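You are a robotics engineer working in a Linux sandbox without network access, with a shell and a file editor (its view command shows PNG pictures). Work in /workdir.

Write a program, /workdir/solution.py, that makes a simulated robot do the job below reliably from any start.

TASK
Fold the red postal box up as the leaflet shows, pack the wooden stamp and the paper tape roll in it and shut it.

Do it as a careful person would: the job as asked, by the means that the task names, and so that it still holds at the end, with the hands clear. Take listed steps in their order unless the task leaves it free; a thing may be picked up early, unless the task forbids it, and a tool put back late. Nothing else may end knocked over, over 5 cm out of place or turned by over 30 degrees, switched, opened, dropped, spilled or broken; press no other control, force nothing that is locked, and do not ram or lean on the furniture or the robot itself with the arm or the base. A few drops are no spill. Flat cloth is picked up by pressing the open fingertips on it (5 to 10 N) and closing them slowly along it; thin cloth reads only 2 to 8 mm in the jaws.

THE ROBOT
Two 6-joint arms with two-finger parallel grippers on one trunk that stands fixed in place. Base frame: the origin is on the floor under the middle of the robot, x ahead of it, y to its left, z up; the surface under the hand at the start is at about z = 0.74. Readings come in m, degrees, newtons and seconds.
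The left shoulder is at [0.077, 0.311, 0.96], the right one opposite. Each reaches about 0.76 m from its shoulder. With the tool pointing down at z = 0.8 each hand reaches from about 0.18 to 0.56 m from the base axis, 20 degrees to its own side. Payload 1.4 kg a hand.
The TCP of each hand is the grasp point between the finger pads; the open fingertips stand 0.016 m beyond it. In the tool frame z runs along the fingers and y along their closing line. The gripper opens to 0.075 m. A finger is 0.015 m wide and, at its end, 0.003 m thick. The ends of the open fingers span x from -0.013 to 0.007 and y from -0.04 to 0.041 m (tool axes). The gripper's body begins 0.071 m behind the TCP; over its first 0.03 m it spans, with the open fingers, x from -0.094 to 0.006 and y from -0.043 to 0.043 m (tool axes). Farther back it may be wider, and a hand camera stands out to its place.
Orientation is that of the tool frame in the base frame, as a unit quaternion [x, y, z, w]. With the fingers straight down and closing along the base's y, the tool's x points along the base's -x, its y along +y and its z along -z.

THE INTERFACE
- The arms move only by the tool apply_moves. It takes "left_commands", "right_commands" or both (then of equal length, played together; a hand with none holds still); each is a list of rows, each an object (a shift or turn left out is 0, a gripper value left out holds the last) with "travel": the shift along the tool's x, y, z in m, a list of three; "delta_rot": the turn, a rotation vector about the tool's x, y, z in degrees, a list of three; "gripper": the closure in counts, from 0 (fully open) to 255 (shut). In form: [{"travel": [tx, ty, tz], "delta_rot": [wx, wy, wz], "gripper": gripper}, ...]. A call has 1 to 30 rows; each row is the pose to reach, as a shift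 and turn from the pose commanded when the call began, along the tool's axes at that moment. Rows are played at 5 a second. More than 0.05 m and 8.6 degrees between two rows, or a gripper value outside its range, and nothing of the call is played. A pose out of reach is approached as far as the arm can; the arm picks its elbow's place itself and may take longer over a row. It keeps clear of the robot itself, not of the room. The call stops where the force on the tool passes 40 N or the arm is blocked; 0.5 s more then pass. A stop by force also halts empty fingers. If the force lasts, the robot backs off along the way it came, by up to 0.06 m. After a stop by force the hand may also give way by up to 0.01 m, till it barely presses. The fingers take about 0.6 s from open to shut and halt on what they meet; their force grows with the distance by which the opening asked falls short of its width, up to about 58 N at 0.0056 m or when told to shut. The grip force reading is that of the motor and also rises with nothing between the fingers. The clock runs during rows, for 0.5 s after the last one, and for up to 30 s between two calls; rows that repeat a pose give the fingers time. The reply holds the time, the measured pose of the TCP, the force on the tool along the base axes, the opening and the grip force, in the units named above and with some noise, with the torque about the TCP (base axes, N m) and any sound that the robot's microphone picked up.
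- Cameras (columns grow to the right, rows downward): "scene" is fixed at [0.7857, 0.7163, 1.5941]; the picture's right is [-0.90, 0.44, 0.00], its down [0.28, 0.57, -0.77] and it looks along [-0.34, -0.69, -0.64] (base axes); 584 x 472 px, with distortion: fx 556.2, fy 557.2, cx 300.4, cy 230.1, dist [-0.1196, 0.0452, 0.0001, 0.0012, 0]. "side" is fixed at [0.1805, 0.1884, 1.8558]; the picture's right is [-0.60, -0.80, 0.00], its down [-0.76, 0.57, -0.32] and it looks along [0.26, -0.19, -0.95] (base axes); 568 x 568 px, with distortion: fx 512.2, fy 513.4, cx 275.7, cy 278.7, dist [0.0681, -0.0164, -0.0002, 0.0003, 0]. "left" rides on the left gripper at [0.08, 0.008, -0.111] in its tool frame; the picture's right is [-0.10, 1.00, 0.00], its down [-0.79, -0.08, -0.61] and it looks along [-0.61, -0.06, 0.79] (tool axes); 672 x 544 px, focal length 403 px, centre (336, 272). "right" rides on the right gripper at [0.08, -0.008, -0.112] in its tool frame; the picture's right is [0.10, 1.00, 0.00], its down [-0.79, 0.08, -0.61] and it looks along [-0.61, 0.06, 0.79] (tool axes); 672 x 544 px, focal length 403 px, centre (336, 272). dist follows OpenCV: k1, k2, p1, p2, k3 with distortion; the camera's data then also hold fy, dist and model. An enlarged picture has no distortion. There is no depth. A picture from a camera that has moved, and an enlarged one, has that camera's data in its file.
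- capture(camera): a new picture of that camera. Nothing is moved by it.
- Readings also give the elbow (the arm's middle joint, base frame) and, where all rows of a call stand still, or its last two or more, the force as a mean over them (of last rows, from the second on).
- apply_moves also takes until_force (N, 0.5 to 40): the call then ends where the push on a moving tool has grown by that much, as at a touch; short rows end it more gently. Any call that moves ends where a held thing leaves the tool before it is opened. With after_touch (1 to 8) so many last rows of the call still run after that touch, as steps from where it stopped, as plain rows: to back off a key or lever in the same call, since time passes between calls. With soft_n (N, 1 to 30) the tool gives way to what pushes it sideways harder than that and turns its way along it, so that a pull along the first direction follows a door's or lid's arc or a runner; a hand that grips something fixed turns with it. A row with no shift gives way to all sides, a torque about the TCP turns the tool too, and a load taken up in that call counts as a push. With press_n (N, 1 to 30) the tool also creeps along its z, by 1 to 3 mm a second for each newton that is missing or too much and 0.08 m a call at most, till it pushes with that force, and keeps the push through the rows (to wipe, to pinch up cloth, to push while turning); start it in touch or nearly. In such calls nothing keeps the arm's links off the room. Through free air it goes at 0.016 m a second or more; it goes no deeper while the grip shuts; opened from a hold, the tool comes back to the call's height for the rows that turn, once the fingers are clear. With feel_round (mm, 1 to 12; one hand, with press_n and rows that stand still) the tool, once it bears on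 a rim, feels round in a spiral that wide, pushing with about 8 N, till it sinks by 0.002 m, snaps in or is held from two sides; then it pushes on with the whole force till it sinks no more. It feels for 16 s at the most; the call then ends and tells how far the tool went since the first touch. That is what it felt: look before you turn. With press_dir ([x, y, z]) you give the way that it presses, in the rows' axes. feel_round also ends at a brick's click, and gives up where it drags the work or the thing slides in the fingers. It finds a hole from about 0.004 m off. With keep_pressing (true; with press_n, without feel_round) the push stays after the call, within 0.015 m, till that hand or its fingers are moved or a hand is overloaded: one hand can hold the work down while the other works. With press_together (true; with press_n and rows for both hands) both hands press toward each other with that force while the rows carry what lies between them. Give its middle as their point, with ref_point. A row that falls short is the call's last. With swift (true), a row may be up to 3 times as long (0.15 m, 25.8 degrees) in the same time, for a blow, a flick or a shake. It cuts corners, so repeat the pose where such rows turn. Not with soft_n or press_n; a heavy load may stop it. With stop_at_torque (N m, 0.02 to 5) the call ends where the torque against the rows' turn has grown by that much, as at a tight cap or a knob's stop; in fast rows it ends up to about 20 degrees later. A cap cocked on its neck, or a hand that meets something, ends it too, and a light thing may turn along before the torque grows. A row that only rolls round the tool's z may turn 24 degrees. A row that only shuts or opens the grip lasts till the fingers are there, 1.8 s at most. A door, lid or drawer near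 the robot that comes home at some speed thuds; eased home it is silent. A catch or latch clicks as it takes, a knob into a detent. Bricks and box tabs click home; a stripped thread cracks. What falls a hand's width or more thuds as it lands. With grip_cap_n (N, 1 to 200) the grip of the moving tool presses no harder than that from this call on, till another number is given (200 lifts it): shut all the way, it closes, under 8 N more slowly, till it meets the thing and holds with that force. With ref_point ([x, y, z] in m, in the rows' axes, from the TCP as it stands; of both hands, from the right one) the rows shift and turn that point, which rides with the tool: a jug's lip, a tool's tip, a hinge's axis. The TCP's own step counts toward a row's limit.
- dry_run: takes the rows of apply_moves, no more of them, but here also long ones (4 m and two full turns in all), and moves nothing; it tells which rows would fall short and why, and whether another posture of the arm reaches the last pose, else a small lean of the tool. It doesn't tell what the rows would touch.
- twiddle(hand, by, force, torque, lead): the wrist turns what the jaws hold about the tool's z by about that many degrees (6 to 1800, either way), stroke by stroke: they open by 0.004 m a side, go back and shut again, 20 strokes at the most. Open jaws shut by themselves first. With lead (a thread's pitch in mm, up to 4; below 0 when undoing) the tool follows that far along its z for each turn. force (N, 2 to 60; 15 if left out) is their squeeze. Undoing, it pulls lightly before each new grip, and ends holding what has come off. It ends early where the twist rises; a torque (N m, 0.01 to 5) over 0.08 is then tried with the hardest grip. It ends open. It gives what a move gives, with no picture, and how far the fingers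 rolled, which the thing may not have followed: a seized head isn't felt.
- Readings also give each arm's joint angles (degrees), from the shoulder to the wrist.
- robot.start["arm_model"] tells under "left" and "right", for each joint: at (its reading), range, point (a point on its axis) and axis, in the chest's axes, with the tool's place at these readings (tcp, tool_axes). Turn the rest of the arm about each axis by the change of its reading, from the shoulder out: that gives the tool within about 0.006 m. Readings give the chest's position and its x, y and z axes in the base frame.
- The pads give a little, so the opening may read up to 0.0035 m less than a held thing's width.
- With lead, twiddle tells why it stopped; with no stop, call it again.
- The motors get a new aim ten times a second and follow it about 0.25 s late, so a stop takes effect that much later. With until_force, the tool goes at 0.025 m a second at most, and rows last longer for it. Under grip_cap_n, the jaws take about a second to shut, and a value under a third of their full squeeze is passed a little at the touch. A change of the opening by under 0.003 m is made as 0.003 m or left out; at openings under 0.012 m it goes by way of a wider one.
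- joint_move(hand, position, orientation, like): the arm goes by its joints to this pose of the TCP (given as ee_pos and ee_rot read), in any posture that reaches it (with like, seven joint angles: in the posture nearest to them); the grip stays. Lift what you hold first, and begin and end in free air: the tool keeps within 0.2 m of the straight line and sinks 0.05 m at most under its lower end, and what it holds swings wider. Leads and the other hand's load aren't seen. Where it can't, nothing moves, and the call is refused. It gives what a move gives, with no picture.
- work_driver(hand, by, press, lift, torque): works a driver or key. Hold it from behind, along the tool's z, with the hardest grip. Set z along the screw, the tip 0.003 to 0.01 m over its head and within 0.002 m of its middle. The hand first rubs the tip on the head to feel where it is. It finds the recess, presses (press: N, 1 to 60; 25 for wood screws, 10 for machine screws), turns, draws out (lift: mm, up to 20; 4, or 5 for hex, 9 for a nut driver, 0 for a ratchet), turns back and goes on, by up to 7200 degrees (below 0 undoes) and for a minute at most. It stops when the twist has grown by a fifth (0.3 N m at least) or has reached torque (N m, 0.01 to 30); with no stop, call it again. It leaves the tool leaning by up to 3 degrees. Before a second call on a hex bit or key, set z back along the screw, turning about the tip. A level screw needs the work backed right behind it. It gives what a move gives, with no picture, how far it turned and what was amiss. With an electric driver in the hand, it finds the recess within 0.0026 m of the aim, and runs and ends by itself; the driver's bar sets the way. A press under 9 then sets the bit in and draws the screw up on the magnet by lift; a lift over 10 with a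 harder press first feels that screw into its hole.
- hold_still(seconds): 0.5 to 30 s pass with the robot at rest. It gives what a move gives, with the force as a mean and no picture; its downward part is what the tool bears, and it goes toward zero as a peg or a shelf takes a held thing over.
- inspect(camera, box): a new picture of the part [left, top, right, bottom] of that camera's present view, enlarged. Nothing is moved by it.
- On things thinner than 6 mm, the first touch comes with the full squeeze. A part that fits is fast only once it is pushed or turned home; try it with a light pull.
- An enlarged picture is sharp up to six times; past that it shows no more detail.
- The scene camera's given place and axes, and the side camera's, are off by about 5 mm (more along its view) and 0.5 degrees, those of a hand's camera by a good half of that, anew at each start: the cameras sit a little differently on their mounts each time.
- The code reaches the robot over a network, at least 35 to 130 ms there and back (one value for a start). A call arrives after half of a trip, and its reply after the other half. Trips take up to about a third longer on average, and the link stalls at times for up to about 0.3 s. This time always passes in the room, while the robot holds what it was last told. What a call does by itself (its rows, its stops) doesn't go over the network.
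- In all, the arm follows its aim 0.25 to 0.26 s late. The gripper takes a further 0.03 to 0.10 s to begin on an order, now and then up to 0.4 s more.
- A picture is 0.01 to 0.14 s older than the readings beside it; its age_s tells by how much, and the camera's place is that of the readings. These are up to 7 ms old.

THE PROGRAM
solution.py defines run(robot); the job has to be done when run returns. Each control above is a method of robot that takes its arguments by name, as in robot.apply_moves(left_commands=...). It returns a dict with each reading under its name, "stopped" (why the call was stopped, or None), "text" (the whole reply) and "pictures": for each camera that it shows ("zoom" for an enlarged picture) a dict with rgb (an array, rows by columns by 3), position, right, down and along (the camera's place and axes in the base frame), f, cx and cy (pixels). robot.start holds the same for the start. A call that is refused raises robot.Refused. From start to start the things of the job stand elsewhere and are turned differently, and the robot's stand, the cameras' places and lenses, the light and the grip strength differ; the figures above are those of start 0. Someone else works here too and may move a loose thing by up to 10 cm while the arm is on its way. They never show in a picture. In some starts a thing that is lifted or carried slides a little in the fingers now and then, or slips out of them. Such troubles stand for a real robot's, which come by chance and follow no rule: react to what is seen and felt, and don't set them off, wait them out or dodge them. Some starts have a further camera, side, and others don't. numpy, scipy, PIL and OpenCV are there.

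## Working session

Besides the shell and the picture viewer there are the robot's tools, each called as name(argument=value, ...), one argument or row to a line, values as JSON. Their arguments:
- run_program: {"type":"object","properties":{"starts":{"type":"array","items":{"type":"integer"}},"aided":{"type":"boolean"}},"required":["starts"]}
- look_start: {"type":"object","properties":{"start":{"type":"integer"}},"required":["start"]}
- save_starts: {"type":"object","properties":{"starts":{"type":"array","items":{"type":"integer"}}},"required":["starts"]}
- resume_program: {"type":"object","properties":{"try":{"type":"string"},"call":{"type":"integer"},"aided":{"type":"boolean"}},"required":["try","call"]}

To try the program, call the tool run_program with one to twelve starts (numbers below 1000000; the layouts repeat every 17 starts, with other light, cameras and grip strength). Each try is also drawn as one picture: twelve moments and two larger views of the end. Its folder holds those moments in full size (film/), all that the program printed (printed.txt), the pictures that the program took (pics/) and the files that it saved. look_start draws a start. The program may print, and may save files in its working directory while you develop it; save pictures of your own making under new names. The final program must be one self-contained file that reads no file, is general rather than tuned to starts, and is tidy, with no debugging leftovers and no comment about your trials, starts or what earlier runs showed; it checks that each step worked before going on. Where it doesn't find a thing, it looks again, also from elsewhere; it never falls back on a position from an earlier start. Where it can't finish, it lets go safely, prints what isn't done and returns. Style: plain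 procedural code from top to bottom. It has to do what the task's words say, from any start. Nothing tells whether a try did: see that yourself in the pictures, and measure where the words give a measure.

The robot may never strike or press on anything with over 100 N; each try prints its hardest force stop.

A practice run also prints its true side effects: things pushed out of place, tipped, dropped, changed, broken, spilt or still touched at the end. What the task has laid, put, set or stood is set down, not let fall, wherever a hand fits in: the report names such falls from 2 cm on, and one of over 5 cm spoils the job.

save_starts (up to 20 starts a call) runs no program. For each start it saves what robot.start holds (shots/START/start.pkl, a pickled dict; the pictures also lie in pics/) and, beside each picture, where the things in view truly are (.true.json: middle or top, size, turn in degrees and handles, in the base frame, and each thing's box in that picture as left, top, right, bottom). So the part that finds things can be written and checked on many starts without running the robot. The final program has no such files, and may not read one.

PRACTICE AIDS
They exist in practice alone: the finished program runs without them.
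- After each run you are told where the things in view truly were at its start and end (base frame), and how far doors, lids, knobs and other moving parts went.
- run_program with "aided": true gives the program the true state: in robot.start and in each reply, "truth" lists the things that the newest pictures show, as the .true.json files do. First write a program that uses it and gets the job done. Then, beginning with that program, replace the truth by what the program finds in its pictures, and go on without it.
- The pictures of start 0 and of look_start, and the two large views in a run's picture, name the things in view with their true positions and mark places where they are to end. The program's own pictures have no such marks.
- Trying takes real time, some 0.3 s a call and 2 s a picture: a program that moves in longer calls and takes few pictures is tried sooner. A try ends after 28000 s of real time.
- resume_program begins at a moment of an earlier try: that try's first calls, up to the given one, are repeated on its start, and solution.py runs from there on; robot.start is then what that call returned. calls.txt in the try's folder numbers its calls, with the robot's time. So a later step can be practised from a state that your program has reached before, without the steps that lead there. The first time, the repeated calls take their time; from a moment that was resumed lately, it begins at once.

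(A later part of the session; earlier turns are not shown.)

```bash
cd /workdir/dev; cat ctl.py
```

```text
from rig import *
from model import *
from scipy.optimize import least_squares

TABLE = 0.74
TIP = np.array([0.0, 0.0, 0.016])
SIGN = {"left": 1, "right": -1}
MASSES = ((1.5, 1), (1.0, 2), (0.45, 3), (0.4, 4), (0.6, 5))
CAL_SIGMA = np.r_[[0.04] * 6, [0.004] * 3, [0.012] * 3, 0, 0.002, 0.004, 0.012, 0.012, 0, [0.005] * 3]


def gravity(h, q):
    F, p, a = forward(h, q)
    centres = [(p[1] + p[2]) / 2, (p[2] + p[3]) / 2, p[4], p[5], p[5] + 0.05 * F[:3, 2]]
    tau = np.zeros(6)
    for (m, last), c in zip(MASSES, centres):
        d = c - p[:last + 1]
        tau[:last + 1] += 9.81 * m * (d[:, 0] * a[:last + 1, 1] - d[:, 1] * a[:last + 1, 0])
    return tau


def twist(x, about=np.zeros(3)):
    R = rot(x[3:6])
    return pose(about - R @ about + x[:3], R)


def true_pose(h, q, cal=None, tau=None):
    cal = S["cal"][h] if cal is None else cal
    tau = gravity(h, q) if tau is None else tau
    return twist(cal[6:12], ARM[h]["point"][0]) @ forward(h, q + cal[:6] + cal[12:18] * tau)[0]


def joints(h):
    return inverse(h, meas(h), read_joints(S["r"], h), 3)[0]


def hand(h, push=None):
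    """Best guess of where the tool truly is, while it pushes with this force (box frame)."""
    q = joints(h)
    tau = gravity(h, q)
    if push is not None:
        tau = tau + yield_to(h, q, S["box"][:3, :3] @ push) * STIFFNESS
    return S["fix"][h] @ true_pose(h, q, tau=tau)


def solve(h, T, q):
    """Joint readings at which the tool truly has pose T, and the miss."""
    cal = S["cal"][h]
    N = inv(twist(cal[6:12], ARM[h]["point"][0])) @ inv(S["fix"][h]) @ T
    for _ in range(2):
        shift = cal[:6] + cal[12:18] * gravity(h, q)
        q, miss = inverse(h, N, q + shift, 40, shift)
        q = q - shift
    return q, miss


def mount(h, cal=None):
    cal = S["cal"][h] if cal is None else cal
    return twist(np.r_[0, 0, 0, cal[18:21]], TIP) @ S["mount"][h]


def fingertips(rgb):
    v = cv2.GaussianBlur(rgb[..., 0].astype(np.float32), (0, 0), 0.5)
    out = []
    for x0, x1 in ((190, 290), (400, 490)):
        sub = v[170:290, x0:x1]
        lo, hi = np.percentile(sub[-25:], 8), np.percentile(sub[:20], 50)
        n, lab, st, _ = cv2.connectedComponentsWithStats((sub < lo + 0.35 * (hi - lo)).astype(np.uint8))
        if n < 2 or hi - lo < 45:
            return None
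        k = 1 + np.argmax(st[1:, 4])
        top = st[k, 1]
        cx = int(round(np.nonzero(lab[:top + 6] == k)[1].mean()))
        if not (5 <= top < 100 and 10 <= cx < x1 - x0 - 11):
            return None
        patch = sub[top - 4:top + 8, cx - 10:cx + 11]
        bg, fg = np.median(patch[:2]), np.percentile(patch, 5)
        cover = np.clip((bg - patch) / (bg - fg + 1e-6), 0, 1)
        cover[cover < 0.15] = 0
        y = np.interp(15, np.cumsum(cover.sum(1)), np.arange(12) + 0.5)
        w = cover * np.clip(y + 2 - np.arange(12), 0, 1)[:, None]
        out.append([x0 + cx - 10 + w.sum(0) @ np.arange(21) / (w.sum() + 1e-9), 170 + top - 4 + y])
    return np.array(out)


def mount_from_tips(pic, given, tips):
    marks = np.array([[0.0047, -0.0398, 0.0155], [0.0047, 0.0398, 0.0155]])
    sigma = np.repeat([0.004, 0.005], 3)
    def res(x):
        return np.r_[(project(pic, apply(inv(twist(x * sigma, given[:3, 3]) @ given), marks)) - tips).ravel() / 0.3, x]
    return twist(least_squares(res, np.zeros(6)).x * sigma, given[:3, 3]) @ given


STIFFNESS = np.array([80.0, 80.0, 80.0, 10.0, 11.0, 10.0])


def yield_to(h, q, force, at=TIP):
    """By how much the soft joints give way when the point `at` of the tool pushes with this force."""
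    F, points, axes = forward(h, q)
    return np.cross(axes, apply(F, at) - points) @ force / STIFFNESS


def drive(paths, grips=None, lead=1.0, push={}, at={}, **kw):
    """Play joint paths (hand -> list of joint readings), leading each joint by its friction."""
    rows = {}
    for h, qs in paths.items():
        last, way = S["aim"][h] if h in push else joints(h), S["way"][h]
        lo, hi = ARM[h]["range"].T
        out = []
        force = np.asarray(push.get(h, np.zeros(3)), float) @ S["box"][:3, :3].T
        for i, q in enumerate(qs):
            f = force[min(i, len(force) - 1)] if force.ndim == 2 else force
            d = q - last
            moved = np.abs(d) > 0.0012
            way = np.where(moved, np.sign(d), way)
            last = np.where(moved, q, last)
            out.append(forward(h, np.clip(q + lead * way * S["friction"][h] + yield_to(h, q, f, at.get(h, TIP)), lo + 0.01, hi - 0.01))[0])
        S["way"][h], S["aim"][h] = way, qs[-1]
        rows[h] = out
    n = max(len(p) for p in rows.values())
    def filled(items):
        return list(items) + [items[-1]] * (n - len(items))
    play({h: filled(p) for h, p in rows.items()}, {h: filled(np.atleast_1d(g)) for h, g in (grips or {}).items()}, **kw)


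def goal(h):
    return S["fix"][h] @ true_pose(h, S["aim"][h])


def move(left=None, right=None, grips=None, step=0.02, ang=6, hold=0, **kw):
    """Straight lines through true poses."""
    tg = {h: (list(t) if isinstance(t, (list, tuple)) else [t]) for h, t in (("left", left), ("right", right)) if t is not None}
    if not tg:
        return
    prev = {h: goal(h) for h in tg}
    paths = {h: [] for h in tg}
    q = {h: S["aim"][h] for h in tg}
    worst = 0
    for k in range(max(len(t) for t in tg.values())):
        nxt = {h: t[min(k, len(t) - 1)] for h, t in tg.items()}
        n = max(steps_between(prev[h], nxt[h], step, ang) for h in tg)
        for h in tg:
            for i in range(n):
                q[h], miss = solve(h, blend(prev[h], nxt[h], (i + 1) / n), q[h])
                worst = max(worst, miss)
                paths[h].append(q[h])
        prev = nxt
    if worst > 0.001: log("MISS", worst, {h: np.degrees(v).round() for h, v in q.items()})
    need(worst < 0.006, "a pose is out of reach")
    return drive({h: p + [p[-1]] * hold for h, p in paths.items()}, grips, **kw)


SEED = np.radians([20, 40, 90, 30, 90, 0])


def swing(grips=None, hold=0, lead=1.0, **tg):
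    """Joint-space move to true poses or joint readings."""
    ends = {}
    for h, T in tg.items():
        q, miss = (T, 0) if np.ndim(T) == 1 else solve(h, T, SEED)
        if miss > 0.001: log("MISS", h, miss, np.degrees(q).round())
        need(miss < 0.006, "a pose is out of reach")
        ends[h] = S["aim"][h], q
    n = max(max(steps_between(forward(h, a)[0], forward(h, b)[0], 0.035, 7), int(np.abs(b - a).max() / 0.12) + 1) for h, (a, b) in ends.items())
    return drive({h: [a + (b - a) * (i + 1) / n for i in range(n)] + [b] * hold for h, (a, b) in ends.items()}, grips, lead)


def aloof(h, T):
    """A pose above and outside T, from which the hand can swing freely."""
    for back in (0, 0.015, 0.03, 0.05):
        A = pose([-back, SIGN[h] * 0.05, np.clip(0.9 - tip_of(T)[2], 0, 0.05)]) @ T
        if solve(h, A, SEED)[0][2] > 0.45:
            break
    return A


def reach_in(grips, **targets):
    swing(**{h: aloof(h, T) for h, T in targets.items()}, grips=grips)
    move(**targets, step=0.035)


def stand_off(poses):
    """Go to these poses from wherever the hands are."""
    low = {h: aloof(h, goal(h)) for h in poses if abs(goal(h)[1, 3]) < 0.17 or goal(h)[2, 3] < 0.87}
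    if low:
        move(**low, step=0.035)
    swing(**poses, grips={h: 0 for h in poses}, hold=2)
    if S["adrift"]:
        resync()


def tool(tip, z, x):
    R = frame(z, x)
    return pose(np.asarray(tip, float) - R @ TIP, R)


def tip_of(T):
    return apply(T, TIP)


def in_box(T):
    return S["box"] @ T


def setup():
    r = S["r"]
    S.update(views=[], places=[], cal={h: np.zeros(21) for h in HANDS}, fix={h: np.eye(4) for h in HANDS}, way={h: np.zeros(6) for h in HANDS},
             aim={h: joints(h) for h in HANDS}, friction={h: np.radians([0.2, 0.85, 0.5, 0.5, 0.6, 0.5]) for h in HANDS},
             fixed={c: {k: v for k, v in p.items() if k != "rgb"} for c, p in r["pictures"].items() if c not in HANDS},
             mount={h: inv(meas(h)) @ camera_pose(r["pictures"][h]) for h in HANDS})


def park_pose(h):
    return tool([0.27, 0.40 * SIGN[h], 0.93], [0, 0, -1], [-1, 0, 0])


def look_pose(h):
    s = SIGN[h]
    return tool([0.335, s * 0.19, 0.985], lean(24, [12, -s * 21]), [-0.1, s, 0])


def grip(h, closure, cap):
    play({h: [S["cmd"][h]]}, {h: [closure]}, grip_cap_n=cap)
    call("hold_still", seconds=0.8)


HULL = np.array([(x, y, z) for y in (-1, 1) for x, y, z in ((0, 42 * y, 16), (6, 64 * y, -53), (-94, 64 * y, -53), (-94, 43 * y, -86), (108, 20 * y, -104), (108, 20 * y, -135), (-44, 29 * y, -166))]) / 1000


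def off_bench(h, q):
    """Room between the hand and the robot's own bench."""
    pts = apply(forward(h, q)[0], HULL)
    return np.maximum(pts[:, 0] - 0.16, pts[:, 2] - 0.85).min()


def survey_poses(h):
    """Postures from which the hand's camera sees the blank, as unlike each other as the work will ask for."""
    s = SIGN[h]
    out = []
    for (u, v), lean, side, roll, dist in (((0.03, 0.0), 10, 0, 0, 0.15), ((-0.04, 0.03), 10, 0, 70, 0.11), ((-0.03, 0.05), 40, 0, 60, 0.12), ((0.06, 0.02), 40, 0, 0, 0.12),
                                           ((0.10, 0.03), 25, 20, -60, 0.12), ((0.0, 0.03), 40, -25, -60, 0.12), ((-0.08, 0.03), 5, 15, -60, 0.11), ((0.0, 0.07), 15, -25, 0, 0.10)):
        spot = apply(S["box"], [u, s * v, 0])
        out_dir = unit((spot - ARM[h]["point"][0]) * [1, 1, 0])
        across = np.cross([0, 0, 1], out_dir)
        for more in (0, 10, 20, 30):
            R = turn(out_dir, s * side) @ turn(across, -(lean + more)) @ frame([0, 0, -1], -out_dir) @ turn([0, 0, 1], s * roll)
            T = pose(spot - R @ unit([-0.25, 0, 1]) * dist - R @ [0.04, 0, 0], R)
            T[2, 3] = max(T[2, 3], TABLE + 0.085)
            q, miss = solve(h, T, SEED)
            lo, hi = ARM[h]["range"].T
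            if miss < 1e-4 and np.all((q > lo + 0.1) & (q < hi - 0.1)) and q[2] > 0.4 and off_bench(h, q) > 0.03:
                out.append(q)
                break
    return out


def calibrate():
    """Fit both arms' errors, and the places where the blank has lain, to the blank as the hands' cameras saw it."""
    views, places = S["views"], S["places"]
    def unpack(x):
        shifts = x[42:].reshape(-1, 3)
        return ({h: x[21 * i:21 * i + 21] * CAL_SIGMA for i, h in enumerate(HANDS)},
                [T @ twist(np.r_[d[:2] * 0.02, 0, 0, 0, d[2] * 0.05]) for T, d in zip(places, shifts)])
    taus = [gravity(h, q) for h, q, _, _ in views]
    def errors(x):
        cal, lain = unpack(x)
        out = []
        for (h, q, seen, k), tau in zip(views, taus):
            F = true_pose(h, q, cal[h], tau)
            G = lain[k] @ inv(seen) @ inv(mount(h, cal[h]))
            out.append(np.r_[(tip_of(F) - tip_of(G)) / 0.0007, rotvec(F[:3, :3] @ G[:3, :3].T) / 0.004])
        return np.array(out)
    fit = least_squares(lambda x: np.r_[errors(x).ravel(), x], np.zeros(42 + 3 * len(places)), loss="soft_l1", f_scale=2, max_nfev=25)
    S["cal"], lain = unpack(fit.x)
    S["box"] = lain[-1]
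    return errors(fit.x) * np.repeat([0.7, 0.23], 3)


def survey(pick=slice(None)):
    S["places"].append(S["box"])
    for h in HANDS:
        tips, lags = [], []
        for q in survey_poses(h)[pick]:
            before = joints(h)
            swing(**{h: q}, hold=2, lead=0, grips={h: 0})
            pic = picture(h)
            now = joints(h)
            lags.append(np.where(np.abs(q - before) > 0.05, (q - now) * np.sign(q - before), np.nan))
            seen, n, res, pts = fit_flat(pic, aim_at_flat(pic, inv(hand(h) @ mount(h)) @ S["box"]))
            if n > 150 and res < 0.45:
                S["views"].append((h, now, seen, len(S["places"]) - 1))
            else: log('bad fit', h, n, res)
            t = fingertips(pic["rgb"])
            if t is not None:
                tips.append(t)
        if len(S["places"]) == 1:
            S["mount"][h] = mount_from_tips(pic, S["mount"][h], np.median(tips, 0))
        log(h, "friction", np.degrees(np.nanmean(lags, 0)).round(2), len(tips))
        swing(**{h: park_pose(h)})
    e = calibrate()
    log("cal rms", e.std(0).round(2), "max", np.abs(e).max(0).round(2), len(e))


def true_box():
    t = truth()["red postal box"]
    return S.get("gauge", np.eye(4)) @ pose([*t["centre"][:2], TABLE], turn([0, 0, 1], t["yaw"] + 90))


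TRUE_NAME = {n: {"front": "front wall", "top": "wall top", "inner": "inner wall", "back": "back wall", "flap": "lid flap"}.get(n, n.replace("wing", "lid wing")) for n in NAMES[1:]}


def true_angles():
    th = S.get("now", {})
    S.setdefault("true", {}).update({n: th[t] for n, t in TRUE_NAME.items() if t in th})
    return dict(S["true"])


def let_go():
    """Open the hands a little and draw them back the way their fingers point."""
    S["holding"] = False
    for h in HANDS:
        S["aim"][h] = joints(h)
    opening = {h: counts(min(75, 1000 * S["r"][h + "_opening"] + 14)) if S["r"][h + "_opening"] > 0.0012 else 255 for h in HANDS}
    drive({h: [S["aim"][h]] * 4 for h in HANDS}, opening, lead=0, grip_cap_n=200)
    move(**{h: [goal(h) @ pose([0, 0, -0.03]), pose([0, 0, 0.04]) @ goal(h) @ pose([0, 0, -0.06])] for h in HANDS if tip_of(goal(h))[2] < TABLE + 0.15})


def resync():
    """Tell both arms their poses outright, once a stop or a shortfall has left the commanded ones in doubt."""
    for h in HANDS:
        T, like = S["cmd"][h], np.insert(np.degrees(S["aim"][h]), 2, 0)
        call("joint_move", hand=h, position=T[:3, 3].tolist(), orientation=Rotation.from_matrix(T[:3, :3]).as_quat().tolist(), like=like.tolist())
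        log("resync", h, (meas(h)[:3, 3] - T[:3, 3]) * 1000)
    S["adrift"] = False


def where(h):
    T = inv(S["box"]) @ hand(h)
    G = inv(S["box"]) @ goal(h)
    return f"{h[0]} tip {(tip_of(T) * 1000).round(1)} lag {((tip_of(T) - tip_of(G)) * 1000).round(1)} F {(np.array(S['r'][h + '_contact_force']) @ S['box'][:3, :3]).round(1)} op {S['r'][h + '_opening']}"


def B(tip_mm, z, x):
    return in_box(tool(np.array(tip_mm, float) / 1000, z, x))


def shot(cam="scene", at=(0, 0, 20), w=0.17):
    pic = S["fixed"][cam]
    C = apply(inv(camera_pose(pic)) @ S["box"], np.array(at) / 1000)
    px = project(pic, C)
    r = min(w * pic["f"] / C[2], 200)
    W, H = (584, 472) if cam == "scene" else (568, 568)
    px = np.clip(px, [r + 1, r + 1], [W - r - 1, H - r - 1])
    return picture(cam, [px[0] - r, px[1] - r, px[0] + r, px[1] + r])


def settle(h, tol=0.001, tries=3):
    for _ in range(tries):
        if np.linalg.norm(tip_of(hand(h)) - tip_of(goal(h))) < tol:
            break
        drive({h: [S["aim"][h]] * 2})


def counts(opening_mm):
    return int(round(255 * (1 - opening_mm / 75)))


def pad(p, z, x, facing, opening):
    """Pose that puts the end of the pad which faces this way at p (mm, box frame)."""
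    T = B(p, z, x)
    s = np.sign(T[:3, 1] @ S["box"][:3, :3] @ np.array(facing, float))
    T[:3, 3] += s * opening / 2000 * T[:3, 1]
    return T


def lean(deg, toward):
    """Tool direction: down, with the fingertips leading toward this level direction."""
    a = np.radians(deg)
    return np.r_[np.sin(a) * unit(toward[:2]), -np.cos(a)]
```

```bash
cd /workdir/dev; cat kin.py model.py rig.py
```

```text
import numpy as np
from scipy.spatial.transform import Rotation

HANDS = ("left", "right")
JOINTS = [0, 1, 3, 4, 5, 6]
ARM = {}


def unit(v):
    v = np.asarray(v, float)
    return v / np.linalg.norm(v)


def rot(vec):
    x, y, z = vec
    a = (x * x + y * y + z * z) ** 0.5
    if a < 1e-12:
        return np.eye(3)
    k = np.array([[0, -z, y], [z, 0, -x], [-y, x, 0]]) / a
    return np.eye(3) + np.sin(a) * k + (1 - np.cos(a)) * (k @ k)


def turn(axis, degrees):
    return rot(unit(axis) * np.radians(degrees))


def rotvec(R):
    w = np.array([R[2, 1] - R[1, 2], R[0, 2] - R[2, 0], R[1, 0] - R[0, 1]]) / 2
    s, c = np.linalg.norm(w), (np.trace(R) - 1) / 2
    if s < 1e-4:
        return w if c > 0 else Rotation.from_matrix(R).as_rotvec()
    return w * np.arctan2(s, c) / s


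def pose(p=(0, 0, 0), R=None):
    T = np.eye(4)
    T[:3, 3] = p
    if R is not None:
        T[:3, :3] = R
    return T


def inv(T):
    return pose(-T[:3, :3].T @ T[:3, 3], T[:3, :3].T)


def apply(T, pts):
    return np.asarray(pts, float) @ T[:3, :3].T + T[:3, 3]


def load_arms(start):
    chest = np.round(start["chest position"], 3)
    for h in HANDS:
        m = start["arm_model"][h]
        axes = Rotation.from_matrix(np.array(m["tool_axes"]).T).as_matrix()
        ARM[h] = dict(at=np.radians(m["at"])[JOINTS], range=np.radians(m["range"])[JOINTS],
                      point=np.array(m["point"])[JOINTS] + chest,
                      axis=np.array([unit(m["axis"][j]) for j in JOINTS]),
                      tool=pose(np.array(m["tcp"]) + chest, axes))


def forward(h, q):
    """Tool pose, joint points and joint axes at joint angles q."""
    arm = ARM[h]
    R, p = np.eye(3), np.zeros(3)
    points, axes = np.empty((6, 3)), np.empty((6, 3))
    for j in range(6):
        points[j], axes[j] = R @ arm["point"][j] + p, R @ arm["axis"][j]
        R = R @ rot(arm["axis"][j] * (q[j] - arm["at"][j]))
        p = points[j] - R @ arm["point"][j]
    return pose(p, R) @ arm["tool"], points, axes


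def jacobian(T, points, axes):
    return np.vstack([np.cross(axes, T[:3, 3] - points).T, axes.T])


def inverse(h, T, q, steps=30, shift=0):
    """Joint angles for tool pose T, found from q, and by how much (m) they miss it."""
    q = np.array(q, float)
    lo, hi = ARM[h]["range"].T + shift
    lo[2] = max(lo[2], 0.2)
    w = np.array([1, 1, 1, 0.2, 0.2, 0.2])
    for _ in range(steps):
        F, points, axes = forward(h, q)
        e = np.r_[T[:3, 3] - F[:3, 3], rotvec(T[:3, :3] @ F[:3, :3].T)] * w
        if np.linalg.norm(e) < 1e-5:
            break
        J = jacobian(F, points, axes) * w[:, None]
        dq = np.linalg.solve(J.T @ J + 1e-5 * np.eye(6), J.T @ e)
        q = np.clip(q + dq * min(1, 0.5 / (np.abs(dq).max() + 1e-9)), lo, hi)
    return q, np.linalg.norm(e)


def read_pose(r, h):
    return pose(r[h + "_ee_pos"], Rotation.from_quat(r[h + "_ee_rot"]).as_matrix())


def read_joints(r, h):
    return np.radians(r[h + "_joint angles"])[JOINTS]


def frame(z, x):
    """Orientation with its z along z and its x as near to x as it can be."""
    z = unit(z)
    x = unit(np.asarray(x, float) - z * np.dot(x, z))
    return np.column_stack([x, np.cross(z, x), z])


def blend(A, B, t):
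    return pose(A[:3, 3] + t * (B[:3, 3] - A[:3, 3]), rot(t * rotvec(B[:3, :3] @ A[:3, :3].T)) @ A[:3, :3])
import cv2
import numpy as np
from kin import *

HALF = 0.0014


def blank():
    """Panels of the blank, lying flat: name -> parent, hinge point, hinge axis, outline (mm; x to the lid, y to the left)."""
    def both(half):
        return half + [(x, -y) for x, y in half[::-1]]
    panels = {
        "base": (None, (0, 0), (0, 1), both([(-69.2, 81.6), (69.2, 81.6)])),
        "front": ("base", (-69.2, 0), (0, 1), both([(-117.1, 82.4), (-75, 82.4), (-69.2, 81.2)])),
        "top": ("front", (-117.1, 0), (0, 1), both([(-123.8, 78.1), (-117.1, 78.3)])),
        "inner": ("top", (-123.8, 0), (0, 1), both([(-168.4, 26.5), (-171.2, 29), (-171.2, 60), (-168.4, 62.5), (-168.4, 75.3), (-123.8, 78.1)])),
        "back": ("base", (69.2, 0), (0, -1), both([(69.2, 81), (117.1, 81)])),
        "lid": ("back", (117.1, 0), (0, -1), both([(117.1, 77.2), (243.8, 77.2)])),
        "flap": ("lid", (243.8, 0), (0, -1), both([(243.8, 71.6), (283.2, 60)])),
    }
    for h, s in (("left", 1), ("right", -1)):
        def own(pts):
            return [(x, s * y) for x, y in pts[::s]]
        panels[h + " side"] = ("base", (0, s * 81.6), (s, 0), own([(-66, 128.4), (66, 128.4), (66, 81.6), (-66, 81.6)]))
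        panels[h + " front ear"] = (h + " side", (-65.7, 0), (0, 1), own([(-124.5, 116.4), (-105, 126.6), (-66, 126.6), (-66, 84), (-124.5, 84)]))
        panels[h + " back ear"] = (h + " side", (65.7, 0), (0, -1), own([(66, 126.6), (101, 126.6), (120.5, 116.4), (120.5, 84), (66, 84)]))
        panels[h + " wing"] = ("lid", (0, s * 76.8), (s, 0), own([(122.8, 76.8), (124.4, 84), (129.5, 92), (138, 100), (150, 107.7), (166, 116), (222, 116), (236.8, 76.8)]))
    return {n: (p, np.array([*o, 0]) / 1000 + [0, 0, HALF], np.array([*a, 0.0]), np.array(pts) / 1000) for n, (p, o, a, pts) in panels.items()}


PANELS = blank()
NAMES = list(PANELS)
SLOTS = [np.array([(-64.5, a), (-59.8, a), (-59.8, b), (-64.5, b)]) / 1000 for a, b in ((26.6, 63), (-63, -26.6))]


def panel_poses(angles):
    """Where each panel's flat place has gone, in the box's frame, with the creases at these angles (degrees)."""
    poses = {}
    for n, (parent, origin, axis, _) in PANELS.items():
        R = turn(axis, angles.get(n, 0.0))
        poses[n] = poses[parent] @ pose(origin - R @ origin, R) if parent else np.eye(4)
    return poses


def inside(poly, pts):
    a, b = poly, np.roll(poly, -1, 0)
    x, y = pts[:, :1], pts[:, 1:2]
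    dy = np.where(b[:, 1] == a[:, 1], 1e-12, b[:, 1] - a[:, 1])
    return (((a[:, 1] > y) != (b[:, 1] > y)) & (x < a[:, 0] + (y - a[:, 1]) * (b[:, 0] - a[:, 0]) / dy)).sum(1) % 2 == 1


def rim_samples(spacing=0.003):
    """Points along the cut edges of the blank: panel number, flat place, outward normal."""
    rows = []
    for i, n in enumerate(NAMES):
        for poly in [PANELS[n][3]] + (SLOTS if n == "base" else []):
            for a, b in zip(poly, np.roll(poly, -1, 0)):
                k = max(1, int(np.linalg.norm(b - a) / spacing))
                d = unit(b - a)
                rows += [(i, *(a + (b - a) * (j + 0.5) / k), -d[1], d[0]) for j in range(k)]
    rows = np.array(rows)
    beyond = rows[:, 1:3] + 0.0007 * rows[:, 3:5]
    joined = np.any([inside(PANELS[n][3], beyond) for n in NAMES], 0) & ~np.any([inside(s, beyond) for s in SLOTS], 0)
    return rows, joined


RIM, JOINED = rim_samples()


def camera_pose(pic):
    return pose(pic["position"], Rotation.from_matrix(np.column_stack([pic["right"], pic["down"], pic["along"]])).as_matrix())


def project(pic, pts):
    """Pixels of points given in the camera's frame."""
    z = np.maximum(pts[..., 2], 1e-3)
    x, y = pts[..., 0] / z, pts[..., 1] / z
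    if "dist" in pic:
        k1, k2, p1, p2, k3 = pic["dist"]
        r2 = np.minimum(x * x + y * y, 1.0)
        g = 1 + r2 * (k1 + r2 * (k2 + r2 * k3))
        x, y = x * g + 2 * p1 * x * y + p2 * (r2 + 2 * x * x), y * g + p1 * (r2 + 2 * y * y) + 2 * p2 * x * y
    return np.stack([pic["f"] * x + pic["cx"] - 0.5, pic.get("fy", pic["f"]) * y + pic["cy"] - 0.5], -1)


def sample(img, px):
    return cv2.remap(img, px[..., 0].astype(np.float32), px[..., 1].astype(np.float32), cv2.INTER_LINEAR, borderMode=cv2.BORDER_REPLICATE)


def redness(rgb):
    """About 1 on the red card, 0 elsewhere; and a mask of the dark grey robot."""
    f = cv2.GaussianBlur(rgb.astype(np.float32), (0, 0), 0.6)
    r, g, b = f[..., 0], f[..., 1], f[..., 2]
    red = np.clip(((r - g) - (g - b)) / (r + 25), -0.2, 0.7)
    grey = ((r - g) < 0.25 * r + 3) & (f.max(2) < 110) & ((r - b) < 25)
    grey = cv2.dilate(cv2.morphologyEx(grey.astype(np.uint8), cv2.MORPH_OPEN, np.ones((9, 9))), np.ones((5, 5)))
    return red, grey


def flat_probes():
    """Points on the flat blank (weight 1) and round about it (weight -1)."""
    pts = np.mgrid[-0.2:0.32:0.011, -0.16:0.161:0.01].reshape(2, -1).T
    on = np.any([inside(PANELS[n][3], pts) for n in NAMES], 0)
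    near = np.linalg.norm(pts[:, None] - RIM[~JOINED, 1:3], axis=2).min(1) < 0.03
    return np.c_[pts, np.full(len(pts), 2 * HALF)][near], np.where(on, 1.0, -1.0)[near]


PROBES, PROBE_SIGN = flat_probes()


def look_up(img, px):
    """The picture's values at these pixels; 0 outside it."""
    flat = px.reshape(-1, px.shape[-2], 2).astype(np.float32)
    return cv2.remap(img, flat[..., 0], flat[..., 1], cv2.INTER_LINEAR).reshape(px.shape[:-1] + img.shape[2:])


def red_map(rgb, blur):
    """1 on red card, -1 on anything else but the robot."""
    red, grey = redness(rgb)
    return cv2.GaussianBlur(np.where(grey > 0, 0, np.clip((red - 0.25) * 8, -1, 1)).astype(np.float32), (0, 0), blur)


def aim_at_flat(pic, box_in_cam):
    """The blank's pose in the picture, when the camera may be turned by some degrees from where it is thought."""
    seen = red_map(pic["rgb"], 4)
    grid = np.mgrid[-3:4, -3:4, -2:3].reshape(3, -1).T
    for step in (0.05, 0.017):
        turns = Rotation.from_rotvec(grid * step).as_matrix()
        score = look_up(seen, project(pic, apply(box_in_cam, PROBES) @ turns.transpose(0, 2, 1))) @ PROBE_SIGN
        box_in_cam = pose(R=turns[np.argmax(score - np.abs(grid).sum(1))]) @ box_in_cam
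    return box_in_cam


def fit_flat(pic, box_in_cam, reaches=(24, 16, 10, 6, 4, 4), sigma=(0.02, 0.1)):
    red, grey = redness(pic["rgb"])
    rim = RIM[~JOINED]
    P = np.c_[rim[:, 1:3], np.full(len(rim), 2 * HALF)]
    N = np.c_[rim[:, 3:5], np.zeros(len(rim))]
    T, T0 = box_in_cam.copy(), box_in_cam
    H, W = red.shape
    for reach in reaches:
        C = apply(T, P)
        px = project(pic, C)
        tang = project(pic, apply(T, P + 1e-4 * np.cross([0, 0, 1], N))) - px
        out = project(pic, apply(T, P + 1e-4 * N)) - px
        n = np.c_[tang[:, 1], -tang[:, 0]]
        n *= (np.sign((n * out).sum(1)) / (np.linalg.norm(n, axis=1) + 1e-12))[:, None]
        s = np.arange(-reach - 3, reach + 3.01, 0.5)
        line = px[:, None] + s[None, :, None] * n[:, None]
        v = sample(red, line)
        bad = (sample(grey.astype(np.float32), line) > 0) | (line[..., 0] < 1) | (line[..., 1] < 1) | (line[..., 0] > W - 2) | (line[..., 1] > H - 2)
        d = np.zeros_like(v)
        d[:, 3:-3] = v[:, :-6] - v[:, 6:]
        d[cv2.dilate(bad.astype(np.uint8), np.ones((1, 9))) > 0] = 0
        k = np.argmax(d * np.exp(-0.5 * (s / reach) ** 2), 1).clip(1, len(s) - 2)
        i = np.arange(len(k))
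        a, b, c = d[i, k - 1], d[i, k], d[i, k + 1]
        off = s[k] + 0.25 * np.clip((a - c) / np.minimum(a - 2 * b + c, -1e-6), -1, 1)
        ok = (b > 0.18) & (C[:, 2] > 0.03) & ~bad[:, len(s) // 2]
        target = px + off[:, None] * n
        if ok.sum() < 8:
            return T, 0, 9, target[ok]
        for _ in range(4):
            C = apply(T, P[ok])
            p0 = project(pic, C)
            res = ((target[ok] - p0) * n[ok]).sum(1)
            mid = np.array([0, 0, 0.15])
            J = np.stack([((project(pic, C + 1e-5 * (e if j < 3 else np.cross(e, C - mid))) - p0) * n[ok]).sum(1) / 1e-5
                          for j, e in enumerate(np.r_[np.eye(3), np.eye(3)])], 1)
            w = 1 / (1 + (res / (reach / 5)) ** 2) / (reach / 3) ** 2
            D = T @ inv(T0)
            prior = np.diag(np.repeat(1 / np.array(sigma) ** 2, 3))
            x = np.r_[apply(D, mid) - mid, rotvec(D[:3, :3])]
            dx = np.linalg.solve(J.T @ (J * w[:, None]) + prior, J.T @ (w * res) - prior @ x)
            R = rot(dx[3:])
            T = pose(mid - R @ mid + dx[:3], R) @ T
    return T, int(ok.sum()), float(np.median(np.abs(res))), target[ok]


def draw(pic, T, angles={}, pts=None, img=None, col=(0, 255, 255)):
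    im = np.ascontiguousarray(pic["rgb"][..., ::-1]) if img is None else img
    poses = panel_poses(angles)
    for n in NAMES:
        for poly in [PANELS[n][3]] + (SLOTS if n == "base" else []):
            for a, b in zip(poly, np.roll(poly, -1, 0)):
                C = apply(T @ poses[n], [[*a, 2 * HALF], [*b, 2 * HALF]])
                if C[:, 2].min() > 0.02:
                    p = (project(pic, C) * 8).round().astype(int)
                    cv2.line(im, tuple(map(int, p[0])), tuple(map(int, p[1])), col, 1, cv2.LINE_AA, 3)
    if pts is not None:
        for p in pts: cv2.circle(im, tuple(int(x) for x in (p * 8).round()), 10, (255, 0, 0), -1, cv2.LINE_AA, 3)
    return im
import pickle, copy, os, glob, re
import numpy; numpy.set_printoptions(suppress=True)
import numpy as np
from kin import *

S = {}
LOG = []
_f = []

def log(*a):
    if not _f: _f.append(open('log.txt', 'a'))
    s = ' '.join(np.array2string(x, precision=4, suppress_small=True, max_line_width=200) if isinstance(x, np.ndarray) else (f'{x:.4g}' if isinstance(x, float) else str(x)) for x in a)
    _f[0].write(f"[{S.get('n',0)}] " + s + '\n'); _f[0].flush()

def short(n): return ''.join(w[0] for w in n.replace('red postal box', '').split()) or 'box'

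def truth(r=None):
    r = r or S['r']
    return {t['name'].replace('red postal box ', ''): t for t in r.get('truth', [])}

def tline(r=None):
    th = truth(r)
    out = []
    for n, t in th.items():
        if 'now' in t:
            if abs(t['now'] - S.setdefault('told', {}).get(n, 0)) > 1.5:
                S['told'][n] = t['now']; out.append(f"{n.replace('left ','L').replace('right ','R').replace(' ','')}={t['now']:.0f}")
        elif n == 'red postal box':
            b = f"box={t['centre'][0]:.3f},{t['centre'][1]:.3f},{t['yaw']+90:.0f},t{t['tilt']}"
            if S.get('toldbox') != b: out.insert(0, b)
            S['toldbox'] = b
    return ' '.join(out)

def begin(robot, resume=None):
    S['robot'] = robot
    if resume:
        k = re.search(r'start(\d+)', os.getcwd()).group(1)
        for d in sorted(glob.glob(f'/workdir/runs/*_start{k}'))[::-1]:
            if int(d.split('/')[-1][:3]) not in resume or os.path.samefile(d, '.'): continue
            ns = [l.split()[0] for l in open(d + '/calls.txt') if abs(float(l.split()[1]) - robot.start['clock']) < 0.06 and os.path.exists(f'{d}/st/{l.split()[0]}.pkl')]
            if ns: break
        st = pickle.load(open(f'{d}/st/{ns[-1]}.pkl', 'rb'))
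        S.update(st['S']); ARM.update(st['ARM'])
        S['r'] = robot.start
        if 'left_ee_pos' not in robot.start: S['r'] = dict(st['S']['r'], truth=robot.start.get('truth', []))
        os.makedirs('st', exist_ok=True)
        return
    r = robot.start
    load_arms(r)
    S.update(r=r, n=0, heard='', holding=False, adrift=False, cmd={h: read_pose(r, h) for h in HANDS}, grip={h: 0 for h in HANDS}, start={k: v for k, v in r.items()})
    os.makedirs('st', exist_ok=True)
    snap()

def snap():
    d = {k: v for k, v in S.items() if k not in ('robot', 'start')}
    d['r'] = {k: v for k, v in S['r'].items() if k != 'pictures'}
    pickle.dump(dict(S=d, ARM=ARM), open(f"st/{S['n']}.pkl", 'wb'))

def call(name, **kw):
    snap()
    S['n'] += 1
    r = getattr(S['robot'], name)(**kw)
    if 'left_ee_pos' in r: S['r'] = r
    else: S['r'] = dict(S['r'], truth=r.get('truth', []))
    for t in r.get('truth', []):
        if 'now' in t: S.setdefault('now', {})[t['name'].replace('red postal box ', '')] = t['now']
    if r.get('stopped'): log('STOPPED', r['stopped'][:90])
    for k in r:
        if not (k.startswith(('left_', 'right_', 'chest')) or 'joints allow' in k or 'times;' in k or k.startswith(('stops so far', 'stopped')) or k in ('text', 'clock', 'truth', 'pictures', 'taken')): log('KEY', k[:40], str(r[k])[:110])
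    return r

def picture(cam, box=None):
    r = call('inspect', camera=cam, box=[int(b) for b in box]) if box is not None else call('capture', camera=cam)
    return r['pictures']['zoom' if box is not None else cam]

def meas(h): return read_pose(S['r'], h)

def play(paths, grips={}, **kw):
    """Command the hands through these poses (hand -> list, all of one length), with these closures (hand -> list)."""
    todo = [({**S["cmd"], **{h: p[i] for h, p in paths.items()}}, {h: int(g[i]) for h, g in grips.items()})
            for i in range(len(next(iter(paths.values()))))]
    movers, hitches = list(paths), 0
    while todo:
        rows, last = [], S["cmd"]
        for poses, closure in todo:
            n = max(steps_between(last[h], poses[h], 0.048, 8.4) for h in HANDS)
            rows += [({h: blend(last[h], poses[h], (j + 1) / n) for h in HANDS}, closure) for j in range(n)]
            last = poses
        args = {h + "_commands": [] for h in movers}
        for poses, closure in rows[:30]:
            for h in movers:
                D = inv(S["cmd"][h]) @ poses[h]
                row = dict(travel=D[:3, 3].tolist(), delta_rot=np.degrees(rotvec(D[:3, :3])).tolist())
                args[h + "_commands"].append(dict(row, gripper=closure[h]) if h in closure else row)
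        r = call("apply_moves", **args, **kw)
        short = " ".join(str(v) for k, v in r.items() if "out of reach" in k)
        row = re.search(r"row (\d+)", r["stopped"] or short)
        done = int(row.group(1)) if row else len(rows[:30])
        S["cmd"] = {h: meas(h) for h in HANDS} if r["stopped"] else dict(rows[done - 1][0])
        S["grip"].update(rows[done - 1][1])
        S["heard"] += str(r.get("heard", ""))
        todo = rows[done:]
        if r["stopped"] or short:
            S["adrift"] = True
            hitches += 1
        if r["stopped"]:
            if S["holding"] or not ("left the tool" in r["stopped"] or "force" in r["stopped"] and hitches < 2):
                raise Failed(r["stopped"])
            movers, todo = HANDS, rows[done - 1:]
        if hitches > 4 or max(map(float, re.findall(r"short by ([\d.]+) m", short)), default=0) > 0.008:
            raise Failed("a hand fell short of its aim")


def steps_between(A, B, step, ang):
    return int(max(1, np.ceil(np.linalg.norm(B[:3, 3] - A[:3, 3]) / step - 1e-6), np.ceil(np.degrees(np.linalg.norm(rotvec(B[:3, :3] @ A[:3, :3].T))) / ang - 1e-6)))

class Failed(Exception):
    """A step did not go as it should."""

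Abort = Failed

def ang(n):
    return S.get('now', {}).get(n, float('nan'))

def need(c, what=''):
    if not c:
        log('ABORT', what); raise Abort(what)
```

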